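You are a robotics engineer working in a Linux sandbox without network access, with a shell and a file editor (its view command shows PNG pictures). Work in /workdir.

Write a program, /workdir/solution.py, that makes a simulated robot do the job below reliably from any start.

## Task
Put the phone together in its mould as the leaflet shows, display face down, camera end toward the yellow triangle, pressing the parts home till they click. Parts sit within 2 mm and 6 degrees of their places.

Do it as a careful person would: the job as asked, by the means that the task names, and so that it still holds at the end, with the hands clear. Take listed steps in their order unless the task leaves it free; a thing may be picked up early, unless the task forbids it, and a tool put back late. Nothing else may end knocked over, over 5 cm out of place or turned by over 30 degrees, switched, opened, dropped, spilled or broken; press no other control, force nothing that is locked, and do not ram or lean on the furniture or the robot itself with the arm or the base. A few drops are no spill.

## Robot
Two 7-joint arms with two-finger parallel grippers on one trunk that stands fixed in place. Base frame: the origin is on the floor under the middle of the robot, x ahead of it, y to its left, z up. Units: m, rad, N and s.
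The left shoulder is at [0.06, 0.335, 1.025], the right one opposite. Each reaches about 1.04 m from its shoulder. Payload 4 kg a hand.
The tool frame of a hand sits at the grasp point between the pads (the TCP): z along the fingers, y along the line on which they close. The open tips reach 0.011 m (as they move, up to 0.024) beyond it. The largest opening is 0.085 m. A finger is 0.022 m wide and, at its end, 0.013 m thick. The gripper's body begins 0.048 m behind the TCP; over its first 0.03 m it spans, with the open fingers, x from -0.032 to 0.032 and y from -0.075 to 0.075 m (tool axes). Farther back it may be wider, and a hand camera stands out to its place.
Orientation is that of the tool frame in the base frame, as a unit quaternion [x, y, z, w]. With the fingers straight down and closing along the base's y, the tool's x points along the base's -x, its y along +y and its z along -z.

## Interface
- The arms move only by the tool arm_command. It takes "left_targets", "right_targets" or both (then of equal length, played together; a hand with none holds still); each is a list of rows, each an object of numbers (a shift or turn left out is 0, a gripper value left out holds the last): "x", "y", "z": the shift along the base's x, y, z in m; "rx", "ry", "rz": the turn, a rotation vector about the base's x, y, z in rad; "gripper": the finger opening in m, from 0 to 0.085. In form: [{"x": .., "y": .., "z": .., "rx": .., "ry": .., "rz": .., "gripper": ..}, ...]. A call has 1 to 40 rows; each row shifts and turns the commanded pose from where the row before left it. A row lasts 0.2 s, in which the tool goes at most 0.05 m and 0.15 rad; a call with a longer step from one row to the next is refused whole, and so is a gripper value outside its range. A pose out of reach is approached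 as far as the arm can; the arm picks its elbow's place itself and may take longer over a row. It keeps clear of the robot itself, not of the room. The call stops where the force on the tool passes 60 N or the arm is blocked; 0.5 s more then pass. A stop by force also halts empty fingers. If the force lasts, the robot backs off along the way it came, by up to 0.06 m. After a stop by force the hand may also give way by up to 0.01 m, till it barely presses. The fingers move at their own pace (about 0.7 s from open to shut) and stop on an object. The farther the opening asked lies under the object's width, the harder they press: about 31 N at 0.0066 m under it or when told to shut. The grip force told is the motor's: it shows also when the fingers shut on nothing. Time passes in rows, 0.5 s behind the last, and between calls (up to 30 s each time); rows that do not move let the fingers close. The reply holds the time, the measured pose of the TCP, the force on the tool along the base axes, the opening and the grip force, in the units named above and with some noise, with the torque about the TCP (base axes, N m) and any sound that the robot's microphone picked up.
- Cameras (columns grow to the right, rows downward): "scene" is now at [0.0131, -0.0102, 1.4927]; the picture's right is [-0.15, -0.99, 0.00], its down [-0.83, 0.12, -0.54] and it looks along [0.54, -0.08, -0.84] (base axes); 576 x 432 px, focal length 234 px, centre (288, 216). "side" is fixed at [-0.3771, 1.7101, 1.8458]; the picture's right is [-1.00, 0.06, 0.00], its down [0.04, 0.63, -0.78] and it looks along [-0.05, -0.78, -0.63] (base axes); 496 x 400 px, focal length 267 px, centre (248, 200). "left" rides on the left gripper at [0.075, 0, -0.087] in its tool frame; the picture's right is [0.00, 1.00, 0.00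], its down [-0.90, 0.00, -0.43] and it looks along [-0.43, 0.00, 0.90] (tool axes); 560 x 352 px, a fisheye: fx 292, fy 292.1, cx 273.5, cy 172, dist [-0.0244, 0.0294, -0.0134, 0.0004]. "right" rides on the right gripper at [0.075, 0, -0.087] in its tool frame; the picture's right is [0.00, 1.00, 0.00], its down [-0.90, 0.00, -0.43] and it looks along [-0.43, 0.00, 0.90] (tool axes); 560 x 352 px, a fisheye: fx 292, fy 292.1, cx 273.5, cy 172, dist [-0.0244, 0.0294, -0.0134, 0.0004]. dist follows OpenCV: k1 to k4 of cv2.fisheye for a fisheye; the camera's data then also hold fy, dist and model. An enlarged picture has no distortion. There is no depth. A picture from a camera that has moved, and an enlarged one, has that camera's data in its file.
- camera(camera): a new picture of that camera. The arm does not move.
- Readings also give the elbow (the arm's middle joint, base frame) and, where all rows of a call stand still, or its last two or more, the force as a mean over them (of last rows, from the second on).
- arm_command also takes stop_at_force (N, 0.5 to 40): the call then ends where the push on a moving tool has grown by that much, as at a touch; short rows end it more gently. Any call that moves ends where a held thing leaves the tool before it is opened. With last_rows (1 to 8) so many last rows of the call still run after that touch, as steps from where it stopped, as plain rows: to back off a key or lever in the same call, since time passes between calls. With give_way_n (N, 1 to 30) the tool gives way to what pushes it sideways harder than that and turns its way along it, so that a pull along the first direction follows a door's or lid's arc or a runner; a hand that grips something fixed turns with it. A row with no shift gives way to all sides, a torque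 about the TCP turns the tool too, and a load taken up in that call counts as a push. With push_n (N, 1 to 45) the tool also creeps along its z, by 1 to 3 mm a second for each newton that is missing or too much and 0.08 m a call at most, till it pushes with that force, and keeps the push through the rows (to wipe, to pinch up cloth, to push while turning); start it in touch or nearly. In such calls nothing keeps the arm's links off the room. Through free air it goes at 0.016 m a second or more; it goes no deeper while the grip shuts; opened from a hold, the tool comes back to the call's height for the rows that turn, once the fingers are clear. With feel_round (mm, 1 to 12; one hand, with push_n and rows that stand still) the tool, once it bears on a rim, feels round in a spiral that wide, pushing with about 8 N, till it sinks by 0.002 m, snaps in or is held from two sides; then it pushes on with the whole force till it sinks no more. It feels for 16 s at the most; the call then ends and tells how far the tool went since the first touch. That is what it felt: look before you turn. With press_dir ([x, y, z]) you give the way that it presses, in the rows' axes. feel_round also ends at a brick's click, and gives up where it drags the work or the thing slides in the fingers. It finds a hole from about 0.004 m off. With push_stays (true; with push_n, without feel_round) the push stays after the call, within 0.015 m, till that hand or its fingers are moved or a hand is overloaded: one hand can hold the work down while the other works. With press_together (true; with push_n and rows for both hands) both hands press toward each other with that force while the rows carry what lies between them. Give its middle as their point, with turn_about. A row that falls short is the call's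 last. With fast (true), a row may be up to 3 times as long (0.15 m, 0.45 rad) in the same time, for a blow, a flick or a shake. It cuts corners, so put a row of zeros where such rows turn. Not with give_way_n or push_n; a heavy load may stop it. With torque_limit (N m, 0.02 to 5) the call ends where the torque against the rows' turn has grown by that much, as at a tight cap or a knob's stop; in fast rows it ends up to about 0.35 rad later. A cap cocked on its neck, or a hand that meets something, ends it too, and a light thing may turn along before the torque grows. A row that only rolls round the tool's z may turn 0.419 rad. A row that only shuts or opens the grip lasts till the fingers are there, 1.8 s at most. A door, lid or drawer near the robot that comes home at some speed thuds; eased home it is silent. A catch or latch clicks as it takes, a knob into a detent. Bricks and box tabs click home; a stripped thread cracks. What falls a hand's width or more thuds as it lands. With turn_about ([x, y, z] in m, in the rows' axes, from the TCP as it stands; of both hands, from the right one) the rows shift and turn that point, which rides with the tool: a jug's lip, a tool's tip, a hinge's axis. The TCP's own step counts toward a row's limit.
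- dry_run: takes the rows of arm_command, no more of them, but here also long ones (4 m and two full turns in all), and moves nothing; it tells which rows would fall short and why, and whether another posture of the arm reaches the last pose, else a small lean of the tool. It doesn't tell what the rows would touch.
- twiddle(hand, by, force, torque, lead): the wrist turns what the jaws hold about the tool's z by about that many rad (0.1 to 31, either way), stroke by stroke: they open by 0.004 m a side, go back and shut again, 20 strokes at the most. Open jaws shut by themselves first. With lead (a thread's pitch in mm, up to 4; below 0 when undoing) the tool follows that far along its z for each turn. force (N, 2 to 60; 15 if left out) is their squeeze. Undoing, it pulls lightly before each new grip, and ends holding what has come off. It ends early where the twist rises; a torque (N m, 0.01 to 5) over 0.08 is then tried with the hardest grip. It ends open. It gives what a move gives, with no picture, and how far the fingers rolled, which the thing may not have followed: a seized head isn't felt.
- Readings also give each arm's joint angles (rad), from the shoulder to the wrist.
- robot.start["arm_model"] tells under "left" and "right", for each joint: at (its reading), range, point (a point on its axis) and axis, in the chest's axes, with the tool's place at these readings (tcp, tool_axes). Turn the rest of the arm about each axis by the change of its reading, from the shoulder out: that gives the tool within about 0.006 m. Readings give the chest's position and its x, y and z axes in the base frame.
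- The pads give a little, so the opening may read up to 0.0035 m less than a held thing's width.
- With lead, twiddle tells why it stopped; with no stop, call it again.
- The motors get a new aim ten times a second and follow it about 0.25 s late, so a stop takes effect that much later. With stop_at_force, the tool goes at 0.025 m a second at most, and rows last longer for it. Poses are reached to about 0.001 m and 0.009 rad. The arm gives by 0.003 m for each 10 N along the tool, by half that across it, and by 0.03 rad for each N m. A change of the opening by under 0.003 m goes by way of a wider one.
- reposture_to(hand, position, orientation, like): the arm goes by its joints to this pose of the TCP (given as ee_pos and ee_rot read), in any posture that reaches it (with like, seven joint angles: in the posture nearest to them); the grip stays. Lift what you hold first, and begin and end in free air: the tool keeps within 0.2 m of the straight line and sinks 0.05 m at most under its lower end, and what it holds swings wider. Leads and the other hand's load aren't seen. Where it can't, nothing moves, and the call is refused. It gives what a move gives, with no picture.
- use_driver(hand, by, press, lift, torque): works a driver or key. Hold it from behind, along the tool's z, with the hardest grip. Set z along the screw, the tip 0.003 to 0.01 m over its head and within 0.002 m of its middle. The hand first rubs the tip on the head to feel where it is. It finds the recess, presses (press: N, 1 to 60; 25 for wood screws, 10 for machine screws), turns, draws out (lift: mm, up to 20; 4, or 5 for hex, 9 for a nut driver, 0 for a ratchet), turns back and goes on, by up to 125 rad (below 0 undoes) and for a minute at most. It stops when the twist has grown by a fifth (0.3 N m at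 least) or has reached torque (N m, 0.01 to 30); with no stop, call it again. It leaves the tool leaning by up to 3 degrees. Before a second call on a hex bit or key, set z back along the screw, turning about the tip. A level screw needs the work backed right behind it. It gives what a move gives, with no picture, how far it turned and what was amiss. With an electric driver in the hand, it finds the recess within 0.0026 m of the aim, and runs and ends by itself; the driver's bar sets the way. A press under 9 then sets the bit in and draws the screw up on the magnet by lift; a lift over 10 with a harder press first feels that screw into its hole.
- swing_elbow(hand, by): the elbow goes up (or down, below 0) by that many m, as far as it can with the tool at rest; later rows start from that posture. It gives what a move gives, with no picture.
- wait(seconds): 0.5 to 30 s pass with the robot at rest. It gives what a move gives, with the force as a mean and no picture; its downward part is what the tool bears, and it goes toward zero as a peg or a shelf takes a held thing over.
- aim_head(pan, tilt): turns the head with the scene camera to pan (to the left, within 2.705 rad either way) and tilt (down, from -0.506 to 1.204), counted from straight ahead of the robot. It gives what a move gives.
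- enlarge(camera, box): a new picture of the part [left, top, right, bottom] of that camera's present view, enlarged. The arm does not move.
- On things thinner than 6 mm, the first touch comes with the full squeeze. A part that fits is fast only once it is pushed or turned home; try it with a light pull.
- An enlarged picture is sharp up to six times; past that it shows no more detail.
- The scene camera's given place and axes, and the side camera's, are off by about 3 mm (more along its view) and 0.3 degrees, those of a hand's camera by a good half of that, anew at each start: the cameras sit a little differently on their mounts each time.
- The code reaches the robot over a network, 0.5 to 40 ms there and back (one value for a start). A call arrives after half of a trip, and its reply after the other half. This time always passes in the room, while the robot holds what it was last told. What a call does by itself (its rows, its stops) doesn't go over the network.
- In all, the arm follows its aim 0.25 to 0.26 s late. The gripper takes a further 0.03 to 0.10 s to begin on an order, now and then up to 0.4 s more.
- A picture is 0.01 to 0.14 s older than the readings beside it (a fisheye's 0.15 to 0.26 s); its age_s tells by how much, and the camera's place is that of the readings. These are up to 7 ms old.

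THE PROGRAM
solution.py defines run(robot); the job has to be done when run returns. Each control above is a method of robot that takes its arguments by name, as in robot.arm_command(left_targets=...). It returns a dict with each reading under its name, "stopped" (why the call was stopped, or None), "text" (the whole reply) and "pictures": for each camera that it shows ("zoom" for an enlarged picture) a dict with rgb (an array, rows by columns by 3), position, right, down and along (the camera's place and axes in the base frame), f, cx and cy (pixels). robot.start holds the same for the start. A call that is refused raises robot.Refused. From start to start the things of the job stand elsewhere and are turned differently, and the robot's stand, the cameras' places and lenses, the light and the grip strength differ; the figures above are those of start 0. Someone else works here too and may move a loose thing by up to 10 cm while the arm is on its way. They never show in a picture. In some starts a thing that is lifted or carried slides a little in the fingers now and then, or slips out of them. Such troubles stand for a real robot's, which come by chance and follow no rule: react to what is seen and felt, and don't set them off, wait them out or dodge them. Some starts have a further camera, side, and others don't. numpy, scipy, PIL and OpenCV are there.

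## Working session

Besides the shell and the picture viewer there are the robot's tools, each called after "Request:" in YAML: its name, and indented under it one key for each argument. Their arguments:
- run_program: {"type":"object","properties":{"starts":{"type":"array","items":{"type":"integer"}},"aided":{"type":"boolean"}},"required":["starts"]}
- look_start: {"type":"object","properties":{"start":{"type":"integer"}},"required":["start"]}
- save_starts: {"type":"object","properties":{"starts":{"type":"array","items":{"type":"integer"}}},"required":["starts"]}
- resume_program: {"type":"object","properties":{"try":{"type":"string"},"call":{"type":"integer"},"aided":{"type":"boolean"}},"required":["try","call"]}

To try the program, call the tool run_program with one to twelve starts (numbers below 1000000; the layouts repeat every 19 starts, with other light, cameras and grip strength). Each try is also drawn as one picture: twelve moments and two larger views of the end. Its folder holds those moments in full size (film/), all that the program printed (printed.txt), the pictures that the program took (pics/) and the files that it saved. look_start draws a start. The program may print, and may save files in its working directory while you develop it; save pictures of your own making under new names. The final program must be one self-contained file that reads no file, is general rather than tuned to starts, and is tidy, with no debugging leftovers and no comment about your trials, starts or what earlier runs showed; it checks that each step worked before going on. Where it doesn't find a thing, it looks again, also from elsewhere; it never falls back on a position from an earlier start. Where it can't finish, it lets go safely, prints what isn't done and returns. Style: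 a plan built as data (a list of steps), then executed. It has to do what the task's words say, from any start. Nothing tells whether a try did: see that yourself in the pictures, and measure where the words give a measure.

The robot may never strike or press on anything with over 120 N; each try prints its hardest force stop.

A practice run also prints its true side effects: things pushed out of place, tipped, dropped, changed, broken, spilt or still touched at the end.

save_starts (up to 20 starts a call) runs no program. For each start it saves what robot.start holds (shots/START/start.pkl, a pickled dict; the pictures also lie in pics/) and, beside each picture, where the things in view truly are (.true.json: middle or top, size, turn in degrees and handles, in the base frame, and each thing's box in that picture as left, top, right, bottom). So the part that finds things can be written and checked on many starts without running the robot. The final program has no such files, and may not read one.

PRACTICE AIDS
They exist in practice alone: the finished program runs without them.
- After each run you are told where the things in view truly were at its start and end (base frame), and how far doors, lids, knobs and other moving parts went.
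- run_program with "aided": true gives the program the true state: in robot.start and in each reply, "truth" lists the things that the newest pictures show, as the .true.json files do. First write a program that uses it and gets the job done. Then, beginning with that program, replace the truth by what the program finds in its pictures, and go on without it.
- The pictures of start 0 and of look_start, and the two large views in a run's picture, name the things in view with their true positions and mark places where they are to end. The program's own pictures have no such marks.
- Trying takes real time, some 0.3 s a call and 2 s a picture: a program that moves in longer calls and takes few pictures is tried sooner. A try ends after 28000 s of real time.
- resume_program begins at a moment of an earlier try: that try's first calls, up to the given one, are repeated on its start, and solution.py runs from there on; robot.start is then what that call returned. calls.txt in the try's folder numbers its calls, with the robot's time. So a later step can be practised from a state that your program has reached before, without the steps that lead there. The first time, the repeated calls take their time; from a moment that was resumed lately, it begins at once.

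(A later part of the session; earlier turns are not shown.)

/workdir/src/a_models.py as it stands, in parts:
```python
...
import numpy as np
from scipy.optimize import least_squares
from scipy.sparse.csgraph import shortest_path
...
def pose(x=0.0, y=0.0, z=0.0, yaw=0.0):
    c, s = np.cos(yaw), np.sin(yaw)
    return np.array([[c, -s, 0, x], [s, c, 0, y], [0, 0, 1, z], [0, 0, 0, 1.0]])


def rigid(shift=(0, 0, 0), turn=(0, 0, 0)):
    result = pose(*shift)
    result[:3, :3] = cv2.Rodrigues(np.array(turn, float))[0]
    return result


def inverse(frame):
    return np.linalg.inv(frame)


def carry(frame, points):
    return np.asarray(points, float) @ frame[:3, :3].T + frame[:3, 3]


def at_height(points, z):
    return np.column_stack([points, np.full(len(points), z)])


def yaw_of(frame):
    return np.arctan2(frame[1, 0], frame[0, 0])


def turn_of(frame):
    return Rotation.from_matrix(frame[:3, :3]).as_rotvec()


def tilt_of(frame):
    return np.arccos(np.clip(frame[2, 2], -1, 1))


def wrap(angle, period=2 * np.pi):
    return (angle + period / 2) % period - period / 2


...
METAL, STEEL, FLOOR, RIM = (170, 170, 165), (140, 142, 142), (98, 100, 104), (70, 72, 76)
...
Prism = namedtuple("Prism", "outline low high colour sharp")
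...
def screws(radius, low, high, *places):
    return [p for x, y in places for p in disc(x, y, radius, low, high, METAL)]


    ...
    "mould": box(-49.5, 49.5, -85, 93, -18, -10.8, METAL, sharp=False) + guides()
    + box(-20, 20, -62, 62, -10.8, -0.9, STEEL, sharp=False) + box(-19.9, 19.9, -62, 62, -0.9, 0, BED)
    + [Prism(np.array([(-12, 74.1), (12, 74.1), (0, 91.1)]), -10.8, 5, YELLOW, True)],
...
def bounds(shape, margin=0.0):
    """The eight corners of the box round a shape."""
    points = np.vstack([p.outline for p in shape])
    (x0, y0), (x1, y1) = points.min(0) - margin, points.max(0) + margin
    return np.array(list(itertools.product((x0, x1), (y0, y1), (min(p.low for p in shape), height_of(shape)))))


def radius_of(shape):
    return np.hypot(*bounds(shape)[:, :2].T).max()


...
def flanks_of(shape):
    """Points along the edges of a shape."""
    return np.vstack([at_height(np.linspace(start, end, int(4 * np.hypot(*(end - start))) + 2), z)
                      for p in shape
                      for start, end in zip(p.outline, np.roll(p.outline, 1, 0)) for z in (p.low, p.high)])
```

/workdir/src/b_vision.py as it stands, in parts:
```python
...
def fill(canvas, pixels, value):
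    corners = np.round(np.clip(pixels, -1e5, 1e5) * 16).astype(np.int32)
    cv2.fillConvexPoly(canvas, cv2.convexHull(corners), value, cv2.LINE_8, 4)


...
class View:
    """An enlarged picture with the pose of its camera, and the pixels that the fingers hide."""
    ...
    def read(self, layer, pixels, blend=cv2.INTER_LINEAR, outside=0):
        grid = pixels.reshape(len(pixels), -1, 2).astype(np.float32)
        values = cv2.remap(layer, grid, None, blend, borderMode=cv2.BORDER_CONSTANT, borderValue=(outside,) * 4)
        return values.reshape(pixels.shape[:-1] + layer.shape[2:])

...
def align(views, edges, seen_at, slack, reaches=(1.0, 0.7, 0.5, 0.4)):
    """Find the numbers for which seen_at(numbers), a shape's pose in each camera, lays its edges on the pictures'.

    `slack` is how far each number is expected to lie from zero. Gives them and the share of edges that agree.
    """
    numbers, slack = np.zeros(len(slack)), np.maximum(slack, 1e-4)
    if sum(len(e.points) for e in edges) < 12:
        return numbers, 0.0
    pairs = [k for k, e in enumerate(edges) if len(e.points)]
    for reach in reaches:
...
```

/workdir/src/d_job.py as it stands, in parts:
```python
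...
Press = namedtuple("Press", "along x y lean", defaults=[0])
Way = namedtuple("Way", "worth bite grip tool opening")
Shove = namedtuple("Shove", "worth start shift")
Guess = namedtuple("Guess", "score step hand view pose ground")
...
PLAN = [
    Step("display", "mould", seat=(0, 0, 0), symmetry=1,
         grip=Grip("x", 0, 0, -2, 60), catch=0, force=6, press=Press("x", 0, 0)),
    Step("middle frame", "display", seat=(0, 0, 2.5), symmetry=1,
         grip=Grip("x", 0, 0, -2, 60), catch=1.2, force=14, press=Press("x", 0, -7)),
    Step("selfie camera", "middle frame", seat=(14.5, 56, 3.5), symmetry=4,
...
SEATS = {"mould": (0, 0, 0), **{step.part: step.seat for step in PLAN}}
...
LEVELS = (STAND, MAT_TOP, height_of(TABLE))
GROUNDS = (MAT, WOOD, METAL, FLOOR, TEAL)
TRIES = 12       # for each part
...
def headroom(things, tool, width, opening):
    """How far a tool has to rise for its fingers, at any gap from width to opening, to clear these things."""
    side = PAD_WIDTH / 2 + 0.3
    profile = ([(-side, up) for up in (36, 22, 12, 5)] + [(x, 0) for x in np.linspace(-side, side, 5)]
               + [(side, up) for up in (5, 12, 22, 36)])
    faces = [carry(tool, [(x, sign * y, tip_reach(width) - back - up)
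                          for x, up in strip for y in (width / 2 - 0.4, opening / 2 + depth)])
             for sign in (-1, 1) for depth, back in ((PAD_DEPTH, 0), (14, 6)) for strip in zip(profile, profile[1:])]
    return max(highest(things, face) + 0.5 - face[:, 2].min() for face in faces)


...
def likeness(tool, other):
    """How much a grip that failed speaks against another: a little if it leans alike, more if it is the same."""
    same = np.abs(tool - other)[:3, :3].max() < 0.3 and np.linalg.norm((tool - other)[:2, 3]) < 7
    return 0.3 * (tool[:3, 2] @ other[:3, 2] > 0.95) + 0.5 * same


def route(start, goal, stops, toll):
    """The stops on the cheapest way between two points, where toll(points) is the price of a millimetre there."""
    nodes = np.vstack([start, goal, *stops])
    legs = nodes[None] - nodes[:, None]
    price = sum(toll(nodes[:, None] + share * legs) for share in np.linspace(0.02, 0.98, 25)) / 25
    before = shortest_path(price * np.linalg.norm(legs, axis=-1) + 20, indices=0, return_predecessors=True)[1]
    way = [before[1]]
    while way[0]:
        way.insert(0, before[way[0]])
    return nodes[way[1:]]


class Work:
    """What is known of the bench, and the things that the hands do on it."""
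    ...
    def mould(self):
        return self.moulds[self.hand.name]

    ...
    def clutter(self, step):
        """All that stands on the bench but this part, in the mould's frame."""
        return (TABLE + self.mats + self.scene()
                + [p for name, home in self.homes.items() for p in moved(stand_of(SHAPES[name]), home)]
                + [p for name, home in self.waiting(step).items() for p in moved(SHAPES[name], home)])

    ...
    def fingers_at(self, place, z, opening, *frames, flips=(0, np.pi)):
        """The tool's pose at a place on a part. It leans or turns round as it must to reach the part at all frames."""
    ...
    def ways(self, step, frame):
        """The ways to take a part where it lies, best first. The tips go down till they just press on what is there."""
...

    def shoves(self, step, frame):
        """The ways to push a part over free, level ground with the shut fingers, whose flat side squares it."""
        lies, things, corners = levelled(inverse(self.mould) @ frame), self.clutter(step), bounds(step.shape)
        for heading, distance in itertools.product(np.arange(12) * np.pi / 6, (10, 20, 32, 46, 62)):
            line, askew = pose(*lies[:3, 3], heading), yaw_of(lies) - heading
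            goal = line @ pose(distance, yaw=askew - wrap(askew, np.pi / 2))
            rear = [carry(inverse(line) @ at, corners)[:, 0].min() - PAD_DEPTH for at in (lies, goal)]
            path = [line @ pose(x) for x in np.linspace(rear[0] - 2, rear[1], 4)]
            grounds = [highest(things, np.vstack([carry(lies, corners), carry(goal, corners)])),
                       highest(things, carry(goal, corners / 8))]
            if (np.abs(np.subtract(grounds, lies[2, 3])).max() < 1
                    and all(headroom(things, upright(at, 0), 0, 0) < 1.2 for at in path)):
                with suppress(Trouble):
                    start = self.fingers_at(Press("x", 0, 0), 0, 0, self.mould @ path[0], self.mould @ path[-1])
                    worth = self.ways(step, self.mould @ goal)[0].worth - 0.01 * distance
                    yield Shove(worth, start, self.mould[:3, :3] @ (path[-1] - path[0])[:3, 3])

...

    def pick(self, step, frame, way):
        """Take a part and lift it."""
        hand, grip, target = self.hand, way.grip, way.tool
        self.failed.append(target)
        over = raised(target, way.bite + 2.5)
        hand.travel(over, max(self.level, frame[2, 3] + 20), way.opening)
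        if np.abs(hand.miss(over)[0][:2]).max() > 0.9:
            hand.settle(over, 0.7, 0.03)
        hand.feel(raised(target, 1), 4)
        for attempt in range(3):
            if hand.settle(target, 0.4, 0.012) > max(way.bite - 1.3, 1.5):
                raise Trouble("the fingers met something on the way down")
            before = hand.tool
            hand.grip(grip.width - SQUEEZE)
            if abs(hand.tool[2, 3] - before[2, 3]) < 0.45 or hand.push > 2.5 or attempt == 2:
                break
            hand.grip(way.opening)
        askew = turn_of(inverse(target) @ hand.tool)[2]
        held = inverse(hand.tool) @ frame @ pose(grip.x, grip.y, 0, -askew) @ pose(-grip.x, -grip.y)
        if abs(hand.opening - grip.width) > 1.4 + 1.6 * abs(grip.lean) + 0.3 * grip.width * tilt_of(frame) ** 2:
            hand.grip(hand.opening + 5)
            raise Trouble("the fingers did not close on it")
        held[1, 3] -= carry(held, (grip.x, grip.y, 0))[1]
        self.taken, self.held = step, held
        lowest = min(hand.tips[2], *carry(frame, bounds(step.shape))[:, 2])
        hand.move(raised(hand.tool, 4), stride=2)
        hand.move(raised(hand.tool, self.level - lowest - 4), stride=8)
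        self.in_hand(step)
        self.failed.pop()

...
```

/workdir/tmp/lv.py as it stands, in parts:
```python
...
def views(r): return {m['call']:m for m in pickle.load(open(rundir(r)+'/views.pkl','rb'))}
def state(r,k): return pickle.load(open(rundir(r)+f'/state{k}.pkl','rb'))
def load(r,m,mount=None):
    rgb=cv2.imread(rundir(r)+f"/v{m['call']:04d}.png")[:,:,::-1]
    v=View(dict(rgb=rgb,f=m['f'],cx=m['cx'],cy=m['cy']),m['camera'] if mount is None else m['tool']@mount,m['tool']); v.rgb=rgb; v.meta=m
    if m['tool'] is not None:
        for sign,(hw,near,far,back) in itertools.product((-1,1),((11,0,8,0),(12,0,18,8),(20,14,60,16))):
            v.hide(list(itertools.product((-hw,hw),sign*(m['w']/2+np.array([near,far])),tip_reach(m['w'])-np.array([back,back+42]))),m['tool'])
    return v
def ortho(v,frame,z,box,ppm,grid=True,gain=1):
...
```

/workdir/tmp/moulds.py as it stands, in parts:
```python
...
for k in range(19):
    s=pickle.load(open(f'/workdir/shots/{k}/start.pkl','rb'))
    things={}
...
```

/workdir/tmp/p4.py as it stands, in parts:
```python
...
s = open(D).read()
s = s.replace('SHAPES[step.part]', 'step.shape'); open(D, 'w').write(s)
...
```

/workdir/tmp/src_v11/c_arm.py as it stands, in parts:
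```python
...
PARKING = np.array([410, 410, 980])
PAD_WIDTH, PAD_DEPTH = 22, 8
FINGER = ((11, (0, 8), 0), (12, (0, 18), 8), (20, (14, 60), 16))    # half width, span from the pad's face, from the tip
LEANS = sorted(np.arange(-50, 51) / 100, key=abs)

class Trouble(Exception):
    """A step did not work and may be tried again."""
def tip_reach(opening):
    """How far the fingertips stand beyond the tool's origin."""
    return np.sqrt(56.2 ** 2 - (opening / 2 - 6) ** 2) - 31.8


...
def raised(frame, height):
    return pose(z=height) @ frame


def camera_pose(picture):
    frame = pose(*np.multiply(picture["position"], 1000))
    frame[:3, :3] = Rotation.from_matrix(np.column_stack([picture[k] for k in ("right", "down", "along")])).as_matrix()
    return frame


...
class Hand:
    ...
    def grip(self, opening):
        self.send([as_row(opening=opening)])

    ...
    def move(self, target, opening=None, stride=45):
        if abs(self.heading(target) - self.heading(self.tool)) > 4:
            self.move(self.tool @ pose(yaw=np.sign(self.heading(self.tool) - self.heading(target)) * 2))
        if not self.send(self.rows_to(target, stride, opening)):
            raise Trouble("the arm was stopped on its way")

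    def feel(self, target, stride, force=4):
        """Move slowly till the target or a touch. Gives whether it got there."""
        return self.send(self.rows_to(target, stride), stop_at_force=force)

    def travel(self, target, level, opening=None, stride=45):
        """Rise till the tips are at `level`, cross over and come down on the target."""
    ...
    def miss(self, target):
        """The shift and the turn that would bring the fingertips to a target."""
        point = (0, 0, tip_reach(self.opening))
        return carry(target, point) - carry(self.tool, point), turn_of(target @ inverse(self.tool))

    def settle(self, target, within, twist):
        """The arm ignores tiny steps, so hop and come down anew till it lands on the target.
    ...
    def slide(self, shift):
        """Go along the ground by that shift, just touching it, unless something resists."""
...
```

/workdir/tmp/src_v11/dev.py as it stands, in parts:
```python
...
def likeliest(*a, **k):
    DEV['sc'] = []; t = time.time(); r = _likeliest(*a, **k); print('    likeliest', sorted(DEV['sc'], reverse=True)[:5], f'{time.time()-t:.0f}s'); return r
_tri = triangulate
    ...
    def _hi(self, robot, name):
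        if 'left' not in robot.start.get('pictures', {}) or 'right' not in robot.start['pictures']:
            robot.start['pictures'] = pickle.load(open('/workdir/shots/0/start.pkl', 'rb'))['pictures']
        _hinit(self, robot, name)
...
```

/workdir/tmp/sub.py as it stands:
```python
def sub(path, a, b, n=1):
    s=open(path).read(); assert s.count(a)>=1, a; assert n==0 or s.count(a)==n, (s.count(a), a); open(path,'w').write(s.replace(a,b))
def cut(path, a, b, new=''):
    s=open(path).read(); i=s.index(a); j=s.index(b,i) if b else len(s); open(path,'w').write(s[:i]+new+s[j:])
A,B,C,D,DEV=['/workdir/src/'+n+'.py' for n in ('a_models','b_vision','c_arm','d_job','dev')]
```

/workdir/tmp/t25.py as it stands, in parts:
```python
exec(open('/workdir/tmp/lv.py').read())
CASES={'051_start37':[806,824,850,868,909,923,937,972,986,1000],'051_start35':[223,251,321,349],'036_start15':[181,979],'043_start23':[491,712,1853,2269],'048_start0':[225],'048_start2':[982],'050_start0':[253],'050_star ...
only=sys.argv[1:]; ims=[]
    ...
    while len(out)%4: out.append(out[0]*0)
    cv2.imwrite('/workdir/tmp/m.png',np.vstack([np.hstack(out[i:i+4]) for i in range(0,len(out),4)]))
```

```bash
cd /workdir; awk '/== inner/{p=1} p' runs/052_start0/log.txt | grep -v "score\|  ov\|tri z" | cut -c1-190; grep -n "FOUND\|WAYS\|^[a-z].*: " runs/052_start2/log.txt | cut -c1-210 | tail -42
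```

```text
== inner x -7 45 4
  [99] find(9): FOUND roll 0.0 spin 0.0 [-98.85 -65.96  -5.  ] [0.   0.   0.75]
  [104] settle(3): 0.0 miss [ 0.39  0.24 -0.33] [ 6. -4. -2.] tips [-98.52 -73.35   1.81] w=25.5 gf=0.1 F=[-0.1  0.6  0.1]
  [105] arm_command ['stopped in row 2 (left hand): the force on the tool changed by as much as was asked; the commanded pose now li']
  [107] settle(2): 1.5 miss [-0.26  0.35 -1.53] [-2.  2.  2.] tips [-98.41 -72.71  -2.99] w=25.5 gf=0.1 F=[-0.1  0.5  4.3]
  [108] grip(1): tips [-98.31 -73.4   -2.08] w=34.3 gf=0.0 F=[ 0.  -0.3  0.2]
  [109] grip(1): tips [-98.31 -73.25  -1.88] w=34.3 gf=0.0 F=[-0.7 -0.1 -0.3]
T 4 tips [-98.41 -72.95   0.42] w=34.3 gf=0.0 F=[-0.1  0.7 -0.4]
T 14 tips [-98.11 -73.45  10.22] w=34.3 gf=0.1 F=[ 1.  -0.4  0.4]
T up tips [-98.31 -73.5    9.92] w=34.3 gf=0.0 F=[-0.7  0.2 -0.7] [([0.439, 0.083, 0.755], 0)]
T it is not between the fingers
  [119] grip(1): tips [-97.36 -73.74   9.19] w=26.7 gf=0.0 F=[ 0.1 -0.3 -0.6]
== inner x -7 45 7
  [129] find(7): FOUND roll 0.0 spin 0.0 [-98.26 -66.4   -5.  ] [0.   0.   0.65]
  [137] settle(6): 0.0 miss [-0.2   0.12 -0.43] [-4. -2.  1.] tips [-98.06 -73.2    1.87] w=24.8 gf=0.0 F=[-0.1 -0.1 -0.3]
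  [139] settle(1): 1.3 miss [-0.19  0.12 -1.33] [-0.  6.  1.] tips [-98.06 -73.21  -3.23] w=24.8 gf=0.2 F=[-1.7 -0.1  5.8]
  [140] grip(1): tips [-98.57 -72.42  -2.39] w=37.0 gf=0.0 F=[ 0.5 -0.8  2.6]
  [141] grip(1): tips [-98.67 -72.42  -2.39] w=37.0 gf=0.1 F=[ 1.3 -0.7  3. ]
T 4 tips [-98.86 -73.52   1.01] w=37.0 gf=0.2 F=[-0.6 -0.1  0.4]
T 14 tips [-98.16 -73.32  10.81] w=37.0 gf=0.0 F=[-0.2  0.  -0.4]
T up tips [-98.36 -73.42  10.41] w=37.0 gf=0.1 F=[ 0.8 -0.3 -0.4] [([0.439, 0.084, 0.755], 0)]
T it is not between the fingers
  [151] grip(1): tips [-97.42 -72.8   10.23] w=25.8 gf=0.0 F=[0.  0.4 0.3]
== inner y -7.4 60.8 4
  [161] find(7): FOUND roll 0.0 spin 0.0 [-98.83 -66.17  -5.  ] [0.   0.   0.55]
  [163] settle(0): 0.0 miss [ 0.48 -0.04  0.29] [-1. -4.  1.] tips [-98.79 -74.05   0.75] w=40.6 gf=0.0 F=[0.2 0.5 0.3]
  [165] settle(1): 1.6 miss [-0.31  0.06 -1.61] [-1.  4.  1.] tips [-98.7  -73.26  -3.35] w=40.6 gf=0.0 F=[-0.9  0.3  6.9]
  [166] grip(1): tips [-98.79 -73.37  -1.36] w=49.6 gf=0.1 F=[ 0.1 -0.4 -0.1]
  [167] grip(1): tips [-98.79 -73.37  -1.36] w=49.6 gf=0.0 F=[0.7 1.  0.2]
T 4 tips [-99.59 -73.37  -0.06] w=49.6 gf=0.0 F=[-0.4  0.1  0.4]
T 14 tips [-99.56 -73.22  10.44] w=49.6 gf=0.1 F=[ 0.8  0.6 -0.2]
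T up tips [-99.89 -73.39   9.94] w=49.6 gf=0.1 F=[ 0.3 -0.7 -1. ] [([0.439, 0.084, 0.755], 0)]
T it is not between the fingers
  [177] grip(1): tips [-100.69  -74.89    8.59] w=41.6 gf=0.1 F=[ 0.3  0.  -0.3]
== inner x 36.7 55 5
  [187] find(7): FOUND roll 0.0 spin 0.0 [-98.51 -66.32  -5.  ] [0.   0.   0.46]
  [191] settle(2): 0.0 miss [ 0.38 -0.28  0.32] [ 0. -2. -1.] tips [-99.08 -30.     0.98] w=35.8 gf=0.1 F=[ 0.  -0.5 -0.9]
  [193] settle(1): 1.9 miss [-0.17  0.12 -1.88] [ 4. -4. -1.] tips [-98.69 -29.45  -2.86] w=35.4 gf=0.0 F=[-2.2  0.6  3.9]
  [194] grip(1): tips [-98.69 -29.    -3.04] w=42.1 gf=0.0 F=[ 0.4 -0.9  3.1]
  [195] grip(1): tips [-98.69 -29.    -2.94] w=42.1 gf=0.1 F=[-0.3 -0.2  3.7]
T 4 tips [-98.59 -29.32   0.02] w=44.6 gf=0.0 F=[-0.4 -0.6  0. ]
T 14 tips [-99.79 -29.48   9.72] w=44.6 gf=0.0 F=[-0.1  0.2 -0.3]
T up tips [-99.69 -29.83   9.22] w=44.6 gf=0.0 F=[ 1.2  0.2 -0.3] [([0.439, 0.084, 0.755], 0)]
T it is not between the fingers
  [205] grip(1): tips [-100.28  -29.81    8.  ] w=36.0 gf=0.1 F=[ 0.  -0.4  0.7]
135:  [101] find(9): FOUND roll 0.0 spin 0.0 [-209.73  -46.98   -5.  ] [-0.    0.    2.46]
136:  [101] ways(0): WAYS 4.2 b4.0 x [ 0  0 -2 60  0  5] tilt 0.00 | 3.0 b4.0 x [ 0.  0. -2. 60.  0.  5.] tilt 0.00 | 3.0 b4.0 x [ 0. -3. -2. 60.  0.  5.] tilt 0.00
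180:  [174] find(8): FOUND roll 0.0 spin 0.0 [-119.93  -42.8    -5.  ] [0.   0.   2.61]
181:  [174] ways(0): WAYS 4.2 b5.0 x [ 0  0 -2 60  0  5] tilt 0.00 | 3.0 b5.0 x [-0.  0. -2. 60.  0.  5.] tilt 0.00 | 3.0 b5.0 x [-0. -3. -2. 60.  0.  5.] tilt 0.00
219:  [222] find(8): FOUND roll 0.0 spin 0.0 [-218.44  137.12   -5.  ] [0.   0.   2.65]
220:  [222] ways(0): WAYS 4.2 b3.6 x [ 0.   0.   0.8 44.   0.   5. ] tilt 0.00 | 3.0 b6.4 x [-0.  0. -2. 44.  0.  5.] tilt 0.00 | 3.0 b6.4 y [-0.  0. -2. 60.  0.  5.] tilt 0.00
260:  [266] find(18): FOUND roll 0.0 spin 0.0 [-54.4    3.94 -12.56] [  0.63 -15.85   0.38]
262:  [266] ways(0): WAYS 3.0 b4.9 y [-0.61 -0.02 -5.05 60.04  0.    5.  ] tilt 0.00 | 3.0 b5.8 y [ 2.74 -0.02 -4.1  60.04  0.    5.  ] tilt 0.00 | 3.0 b3.2 y [-3. -0. -2. 60.  0.  5.] tilt 0.28
288:  [301] find(11): FOUND roll 0.0 spin 0.0 [-216.39  137.51   -5.  ] [0.   0.   2.57]
290:  [301] ways(0): WAYS 4.2 b3.6 x [ 0.   0.   0.8 44.   0.   5. ] tilt 0.00 | 3.0 b6.4 x [ 0.  0. -2. 44.  0.  5.] tilt 0.00 | 3.0 b6.4 y [ 0.  0. -2. 60.  0.  5.] tilt 0.00
313:  [326] find(8): FOUND roll 0.0 spin 0.0 [-218.16  137.05   -5.  ] [0.   0.   2.61]
314:  [326] ways(0): WAYS 4.2 b3.6 x [ 0.   0.   0.8 44.   0.   5. ] tilt 0.00 | 3.0 b6.4 x [-0. -0. -2. 44.  0.  5.] tilt 0.00 | 3.0 b6.4 y [-0. -0. -2. 60.  0.  5.] tilt 0.00
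348:  [357] find(18): FOUND roll 0.0 spin 0.0 [-58.57   6.4  -13.19] [  0.25 -13.06   1.41]
350:  [357] ways(0): WAYS 3.0 b3.4 y [-0.  0. -2. 60.  0.  5.] tilt 0.23 | 3.0 b4.0 y [-0.51 -0.   -4.21 60.01  0.    5.  ] tilt 0.00 | 3.0 b4.8 y [ 2.86 -0.   -3.42 60.01  0.    5.  ] tilt 0.00
377:  [391] find(11): FOUND roll 0.0 spin 0.0 [-217.46  137.21   -5.  ] [0.   0.   2.18]
379:  [391] ways(0): WAYS 4.2 b3.6 x [ 0.   0.   0.8 44.   0.   5. ] tilt 0.00 | 3.0 b6.4 x [-0.  0. -2. 44.  0.  5.] tilt 0.00 | 3.0 b6.4 y [-0.  0. -2. 60.  0.  5.] tilt 0.00
404:  [419] find(8): FOUND roll 0.0 spin 0.0 [-218.26  136.96   -5.  ] [0.   0.   2.59]
405:  [419] ways(0): WAYS 4.2 b3.6 x [ 0.   0.   0.8 44.   0.   5. ] tilt 0.00 | 3.0 b6.4 x [-0.  0. -2. 44.  0.  5.] tilt 0.00 | 3.0 b6.4 y [-0.  0. -2. 60.  0.  5.] tilt 0.00
439:  [453] find(18): FOUND roll 0.0 spin 0.0 [-53.78  16.27 -12.  ] [  0.2  -16.36   0.33]
441:  [453] ways(0): WAYS 3.0 b3.3 y [-0.  0. -2. 60.  0.  5.] tilt 0.29 | 3.0 b5.7 y [-0.63 -0.01 -4.84 60.01  0.    5.  ] tilt 0.00 | 3.0 b6.7 y [ 2.71 -0.01 -3.86 60.01  0.    5.  ] tilt 0.00
467:  [485] find(11): FOUND roll 0.0 spin 0.0 [-217.5   137.39   -5.  ] [0.   0.   2.81]
469:  [485] ways(0): WAYS 4.2 b3.6 x [ 0.   0.   0.8 44.   0.   5. ] tilt 0.00 | 3.0 b6.4 x [-0. -0. -2. 44.  0.  5.] tilt 0.00 | 3.0 b6.4 y [-0. -0. -2. 60.  0.  5.] tilt 0.00
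492:  [514] find(8): FOUND roll 0.0 spin 0.0 [-217.87  137.19   -5.  ] [0.   0.   2.46]
493:  [514] ways(0): WAYS 4.2 b3.6 x [ 0.   0.   0.8 44.   0.   5. ] tilt 0.00 | 3.0 b6.4 x [ 0.  0. -2. 44.  0.  5.] tilt 0.00 | 3.0 b6.4 y [ 0.  0. -2. 60.  0.  5.] tilt 0.00
528:  [545] find(18): FOUND roll 0.0 spin 0.0 [-58.58  37.44 -13.26] [ -0.02 -12.11   6.18]
530:  [545] ways(0): WAYS 3.0 b3.6 y [-0.46  0.03 -4.35 60.05  0.    5.  ] tilt 0.00 | 3.0 b4.2 y [ 2.54  0.03 -3.73 60.05  0.    5.  ] tilt 0.00 | 3.0 b3.0 y [ 3. -0. -2. 60.  0.  5.] tilt 0.21
556:  [578] find(11): FOUND roll 0.0 spin 0.0 [-217.05  137.53   -5.  ] [0.   0.   2.72]
558:  [578] ways(0): WAYS 4.2 b3.6 x [ 0.   0.   0.8 44.   0.   5. ] tilt 0.00 | 3.0 b6.4 x [ 0.  0. -2. 44.  0.  5.] tilt 0.00 | 3.0 b6.4 y [ 0.  0. -2. 60.  0.  5.] tilt 0.00
580:  [605] find(8): FOUND roll 0.0 spin 0.0 [-218.14  136.69   -5.  ] [0.   0.   2.36]
581:  [605] ways(0): WAYS 4.2 b3.6 x [ 0.   0.   0.8 44.   0.   5. ] tilt 0.00 | 3.0 b6.4 x [ 0.  0. -2. 44.  0.  5.] tilt 0.00 | 3.0 b6.4 y [ 0.  0. -2. 60.  0.  5.] tilt 0.00
606:  [629] find(11): FOUND roll 0.0 spin 0.0 [-66.3    9.82 -12.31] [  1.01  -3.33 -13.6 ]
608:  [629] ways(0): WAYS 3.0 b3.5 y [ 0. -0. -2. 60.  0.  5.] tilt 0.06 | 3.0 b3.3 y [-3. -0. -2. 60.  0.  5.] tilt 0.06 | 3.0 b3.7 y [ 3. -0. -2. 60.  0.  5.] tilt 0.06
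635:  [661] find(11): FOUND roll 0.0 spin 0.0 [-217.08  137.45   -5.  ] [0.   0.   2.42]
637:  [661] ways(0): WAYS 4.2 b3.6 x [ 0.   0.   0.8 44.   0.   5. ] tilt 0.00 | 3.0 b6.4 x [-0. -0. -2. 44.  0.  5.] tilt 0.00 | 3.0 b6.4 y [-0. -0. -2. 60.  0.  5.] tilt 0.00
```

```bash
cd /workdir; rm -f tmp/m.png; cat > tmp/t26.py <<'EOF'
exec(open('/workdir/tmp/lv.py').read())
import json
out=[]
for k,(mx,my) in ((16,(555,35)),(17,(455,85)),(12,(605,-65)),(18,(505,35))):
    p=pickle.load(open(f'/workdir/shots/{k}/start.pkl','rb'))['pictures']['scene']; v=View(p,camera_pose(p)); v.rgb=p['rgb']
    im=ortho(v,pose(mx,my,758,-np.pi/2),-18,(-200,200,-260,240),1.0,False)
    for y in range(-250,250,50): cv2.line(im,(0,240-y),(14,240-y),(0,0,255)); cv2.putText(im,str(y),(16,244-y),0,0.4,(0,0,255))
    out.append(im)
r='051_start35'; V=views(r); M=state(r,1)['moulds']; cs=sorted(V); o2=[]
for c,box in ((cs[2],(-56,-30,70,96)),(cs[1],(-56,-30,-90,-64)),(cs[5],(-56,-30,-90,-64)),(cs[5],(30,56,-90,-64))):
    o2.append(cv2.resize(ortho(load(r,V[c],state(r,1)['mounts'][0]),M['left'],-10.8,box,16),(400,400)))
cv2.imwrite('/workdir/tmp/m.png',np.vstack([np.hstack(out),np.hstack(o2)]))
EOF
python3 tmp/t26.py
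```

```text
(no output)
```

View /workdir/tmp/m.png

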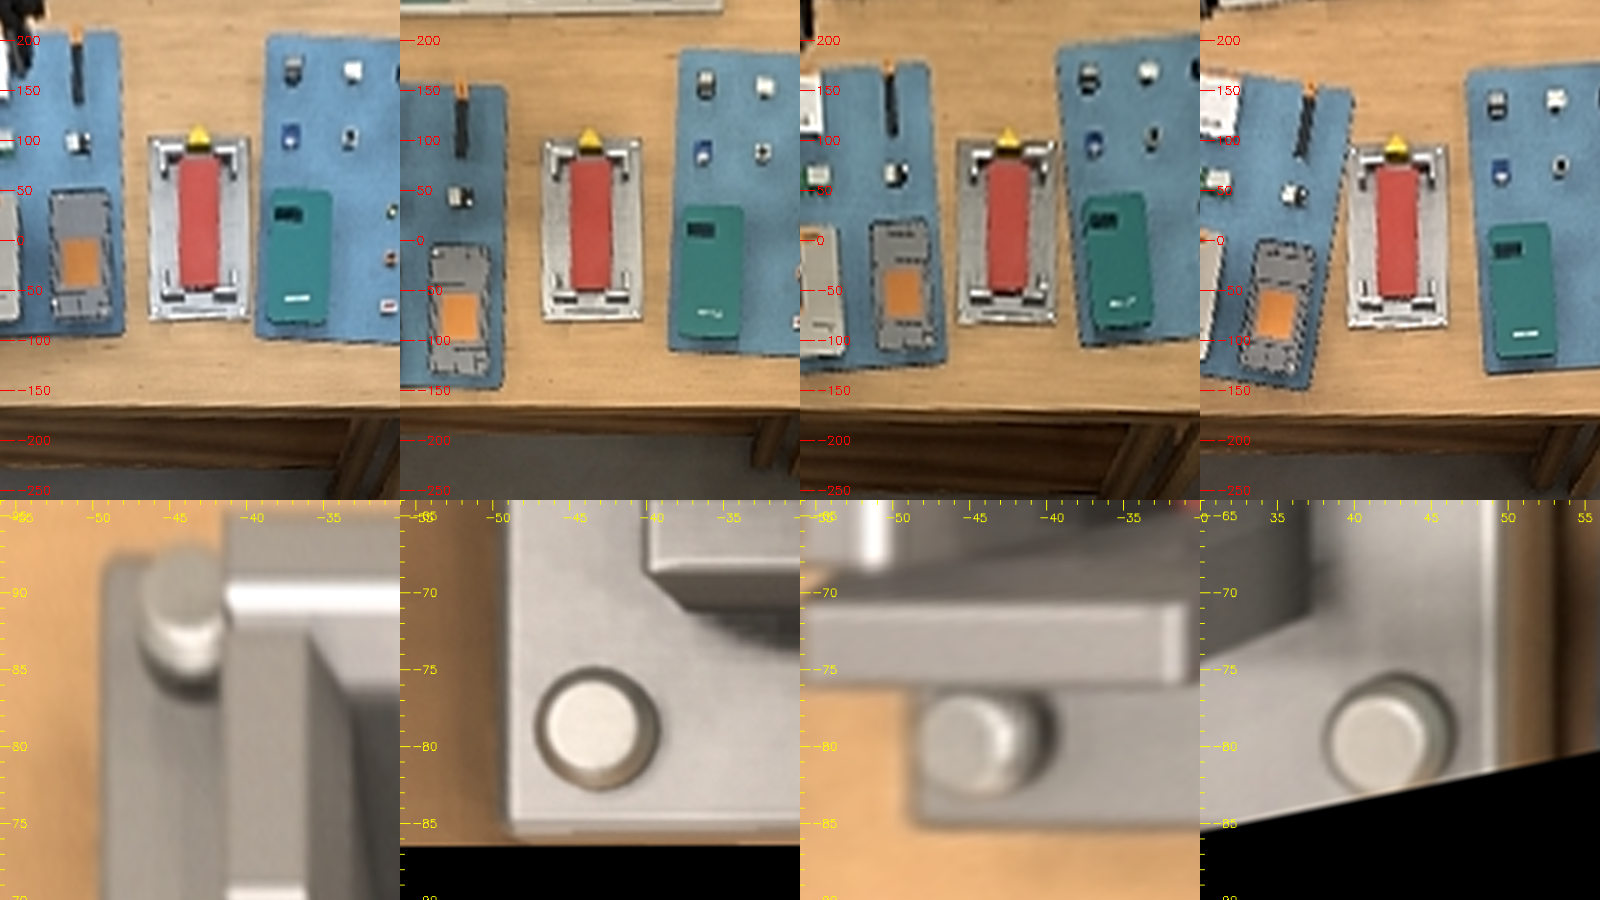

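```bash
cd /workdir; cat > tmp/p54.py <<'EOF'
import sys; sys.path.insert(0, '/workdir/tmp')
from sub import *
sub(A, 'from scipy.optimize import least_squares', 'from scipy.optimize import least_squares, linprog')
sub(A, '''    + box(-20, 20, -62, 62, -10.8, -0.9, STEEL, sharp=False)''', '''    + [p._replace(sharp=False) for p in screws(4, -10.8, -7.8, *itertools.product((-43, 43), (-79, 87)))]
    + box(-20, 20, -62, 62, -10.8, -0.9, STEEL, sharp=False)''')
sub(D, 'Shove = namedtuple("Shove", "worth start shift")', 'Shove = namedtuple("Shove", "worth start shift grazing goal")')
sub(D, '''GROUNDS = (''', '''BRINK = -115     # no part is pushed farther toward the table's edge
GROUNDS = (''')
sub(D, '''def route(start, goal, stops, toll):''', '''def patch(half_x, half_y):
    """Points spread over a level rectangle round the origin."""
    return at_height(list(itertools.product(*(np.linspace(-half, half, 3 + int(half)) for half in (half_x, half_y)))), 0)


class Relief:
    """The heights of the things on the bench, and how a part moves over them."""

    def __init__(self, things):
        self.heights = np.zeros((1001, 1001), np.float32)
        for thing in sorted(things, key=lambda p: p.high):
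            fill(self.heights, thing.outline + 500, float(thing.high))

    def under(self, points):
        columns, rows = np.clip(np.round(points[:, :2]).astype(int) + 500, 0, 1000).T
        return self.heights[rows, columns]

    def under_fingers(self, frame):
        """How low the shut fingertips can go at a place."""
        return max(self.under(carry(frame, patch(depth + 0.5, PAD_WIDTH / 2 + 1))).max() - back
                   for depth, back in ((PAD_DEPTH, 0), (BODY_DEPTH, BODY_BACK)))

    def pushed(self, shape, lies, heading):
        """Where a part rests after each 4 mm for which a flat face pushes and squares it, till it meets something."""
        underside = patch(*bounds(shape, -np.clip(radius_of(shape) / 22, 0.5, 3))[-1, :2])
        stride, swing = carry(pose(yaw=heading), (4, 0, 0)), 3 / radius_of(shape)
        step_up, touching = 2.5, len(underside)
        while lies[1, 3] > BRINK:
            points = carry(lies, underside)
            ground = self.under(points)
            met = ground - points[:, 2] > step_up
            if met.sum() > touching or met.mean() > 0.2:
                return
            levers = at_height(points[~met, :2] - lies[:2, 3], 1)
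            dx, dy, z = linprog((0, 0, 1), -levers, -ground[~met], bounds=((-1, 1), (-1, 1), (None, None))).x
            tilt = rigid((*lies[:2, 3], z), np.arctan((dy, -dx, 0)))
            yield tilt @ pose(yaw=yaw_of(lies))
            step_up, touching = 1.2 + max(stride @ (dx, dy, 0), 0), met.sum()
            turn = np.clip(wrap(heading - yaw_of(lies), np.pi / 2), -swing, swing)
            lies = pose(*stride) @ tilt @ pose(yaw=yaw_of(lies) + turn)


def route(start, goal, stops, toll):''')
sub(C, '''PAD_WIDTH, PAD_DEPTH = 22, 8
''', '''PAD_WIDTH, PAD_DEPTH = 22, 8
BODY_DEPTH, BODY_BACK = 14, 6    # a finger is this thick from that far behind its tip
''')
sub(D, '''             for sign in (-1, 1) for depth, back in ((PAD_DEPTH, 0), (14, 6)) for strip in zip(profile, profile[1:])]''',
 '''             for sign in (-1, 1) for depth, back in ((PAD_DEPTH, 0), (BODY_DEPTH, BODY_BACK))
             for strip in zip(profile, profile[1:])]''')
cut(D, '    def shoves(self, step, frame):', '    def pick(self', '''    def shove_to(self, step, lies, goal, heading, relief):
        """How the shut fingers push a part from one pose to another in the mould's frame, or None if they cannot."""
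        flanks = flanks_of(step.shape)
        for aside in (0, -7, 7) if bounds(step.shape)[-1, :2].min() > 15 else (0,):
            line, rears, tops = pose(*lies[:2, 3], 0, heading) @ pose(y=aside), [], []
            for x, y, z in (carry(inverse(line) @ frame, flanks).T for frame in (lies, goal)):
                rears.append(x[abs(y) < PAD_WIDTH / 2].min())
                tops.append(z[(abs(y) < PAD_WIDTH / 2) & (x < rears[-1] + 1.6)].max())
            for depth in (PAD_DEPTH, BODY_DEPTH):
                path = [line @ pose(x - depth) for x in np.linspace(rears[0] - 2.5, rears[1], 12)]
                floors = [relief.under_fingers(place) for place in path]
                tips = max(max(floors) + 0.8, min(tops) - 3.5)
                grazing = min(tops) - tips < 1.5
                if (max(tops) - tips < BODY_BACK or depth == BODY_DEPTH) and (
                        not grazing or np.ptp(floors) < 1 and min(tops) > tips - 0.5):
                    ends = [self.mould @ raised(place, tips) for place in (path[0], path[-1])]
                    with suppress(Trouble):
                        start = self.fingers_at(Press("x", 0, 0), 0, 0, *ends)
                        return Shove(0, start, (ends[1] - ends[0])[:3, 3], grazing, self.mould @ goal)
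        return None

    def shoves(self, step, frame):
        """The ways to push a part over the bench, each worth as much as the best grip at its end."""
        lies, relief = inverse(self.mould) @ frame, Relief(self.clutter(step))
        for heading in np.append(np.arange(12) * np.pi / 6, yaw_of(lies) + np.arange(4) * np.pi / 2):
            if abs(wrap(heading - yaw_of(lies), np.pi / 2)) * radius_of(step.shape) > 15:
                continue
            for k, goal in enumerate(itertools.islice(relief.pushed(step.shape, lies, heading), 25)):
                shove = self.shove_to(step, lies, goal, heading, relief) if k in (3, 5, 8, 12, 16, 20, 24) else None
                if shove:
                    with suppress(Trouble):
                        yield shove._replace(worth=self.ways(step, shove.goal)[0].worth - 0.02 * k)

    def make_room(self, step, frame, worth):
        """Push a part to where a grip of more worth can take it. Gives whether there is such a place."""
        hand, shove = self.hand, max(self.shoves(step, frame), key=lambda shove: shove.worth, default=None)
        if shove is None or shove.worth < worth + 0.5:
            return False
        self.failed.append(shove.start)
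        hand.travel(raised(shove.start, 8), self.level, 0)
        hand.grip(0)
        hand.settle(raised(shove.start, 8), 0.7, 0.03)
        hand.feel(shove.start, 3, 2)
        if hand.miss(shove.start)[0][2] < -2:
            raise Trouble("the fingers met something on the way down")
        if shove.grazing:
            hand.slide(shove.shift)
        else:
            hand.settle(shove.start, 0.7, 0.03)
            hand.feel(pose(*shove.shift) @ shove.start, 3, 6)
        self.last_seen = shove.goal
        hand.move(pose(*-1.5 * shove.shift / np.linalg.norm(shove.shift)) @ raised(hand.tool, 12), stride=3)
        return True

''')
sub(D, '''                        yield shove._replace(worth=self.ways(step, shove.goal)[0].worth - 0.02 * k)
''', '''                        tried = sum(likeness(shove.start, other) for other in self.failed)
                        yield shove._replace(worth=self.ways(step, shove.goal)[0].worth - 0.02 * k - tried)
''')
EOF
python3 tmp/p54.py; cat > tmp/t27.py <<'EOF'
exec(open('/workdir/tmp/lv.py').read())
class R: pass
r=R(); r.start=pickle.load(open('/workdir/shots/0/start.pkl','rb'))
def work(run,k):
    w=Work(r); s=state(run,1); w.moulds,w.homes,w.mats=s['moulds'],s['homes'],[Prism(*p) for p in s['mats']]
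    w.play.update({n:np.eye(4) for n in SEATS}); w.built=['mould']+[p.part for p in PLAN[:k]]; w.hand=w.hands[int(w.homes[PLAN[k].part][0,3]>0)]; return w
def drop(rel,shape,T):
    u=patch(*bounds(shape)[-1,:2])
    for _ in range(3):
        P=carry(T,u); g=rel.under(P); dx,dy,z=linprog((0,0,1),-at_height(P[:,:2]-T[:2,3],1),-g,bounds=((-1,1),(-1,1),(None,None))).x
        T=rigid((*T[:2,3],z),np.arctan((dy,-dx,0)))@pose(yaw=yaw_of(T))
    return T
def tell(w,st,T,verbose=True):
    t=time.time(); W=w.ways(st,w.mould@T)[0]; s=f'{T[:3,3].round()} {np.degrees(turn_of(T)).round()} way {W.worth:.1f} b{W.bite:.1f}'
    if W.worth>=0.3:
        if verbose: print(s,W.grip.along,np.array(W.grip[1:]))
        return 0
    S=sorted(w.shoves(st,w.mould@T),key=lambda s:-s.worth)
    if S:
        g=w.ways(st,S[0].goal)[0]; G=inverse(w.mould)@S[0].goal
        s+=f' | n{len(S)} {S[0].worth:.1f} shift {(inverse(w.mould)[:3,:3]@S[0].shift).round()[:2]} tipz {carry(inverse(w.mould)@S[0].start,(0,0,tip_reach(0)))[2]:.1f} graze {int(S[0].grazing)} -> {G[:3,3].round()} tilt {np.degrees(tilt_of(G)):.0f} {g.grip.along} y{g.grip.y:.0f} b{g.bite:.1f} t{np.pi-tilt_of(g.tool):.2f}'
    ok=bool(S) and S[0].worth>0
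    if verbose or not ok: print(s,f'{time.time()-t:.0f}s','' if ok else 'BAD',flush=True)
    return 1 if ok else 2
if len(sys.argv)==1:
    w=work('051_start35',1)
    for p,d in (((-62.59,-18.76,-2.93),(-0.48,-18.52,-2.53)),((-66,-18.05,-9.96),(-0.12,-4.5,-2.25))): tell(w,PLAN[1],rigid(p,np.radians(d)))
else:
  rng=np.random.default_rng(1)
  for k in map(int,sys.argv[2:]):
    st=PLAN[k]; res=[]
    for run in ('051_start35','051_start36','051_start37','051_start31'):
        w=work(run,k); rel=Relief(w.clutter(st)); home=w.homes[st.part]
        for _ in range(int(sys.argv[1])):
            u=rng.random(); p=home[:2,3]*(1-u)+np.array(st.seat[:2])*u+rng.normal(0,5,2)
            res.append(tell(w,st,drop(rel,st.shape,pose(*p,0,yaw_of(home)*(1-u)+rng.normal(0,0.06))),False))
    print('==',st.part,np.bincount(res,minlength=3),flush=True)
EOF
python3 tmp/t27.py; (timeout 500 python3 tmp/t27.py 12 0 > tmp/o0.txt 2>&1 &) ; timeout 500 python3 tmp/t27.py 12 1; cat tmp/o0.txt
```

```text
[-63. -19.  -3.] [ -0. -19.  -3.] way -1.8 b0.0 2s BAD
[-66. -18. -10.] [-0. -5. -2.] way -1.8 b0.0 | n17 3.7 shift [ -0. -99.] tipz -10.9 graze 0 -> [ -66. -114.  -12.] tilt 6 x y0 b5.0 t0.11 22s 
== middle frame [39  9  0]
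[-44. -15.   2.] [ -1. -27.   3.] way -1.8 b0.0 3s BAD
== display [44  3  1]
```

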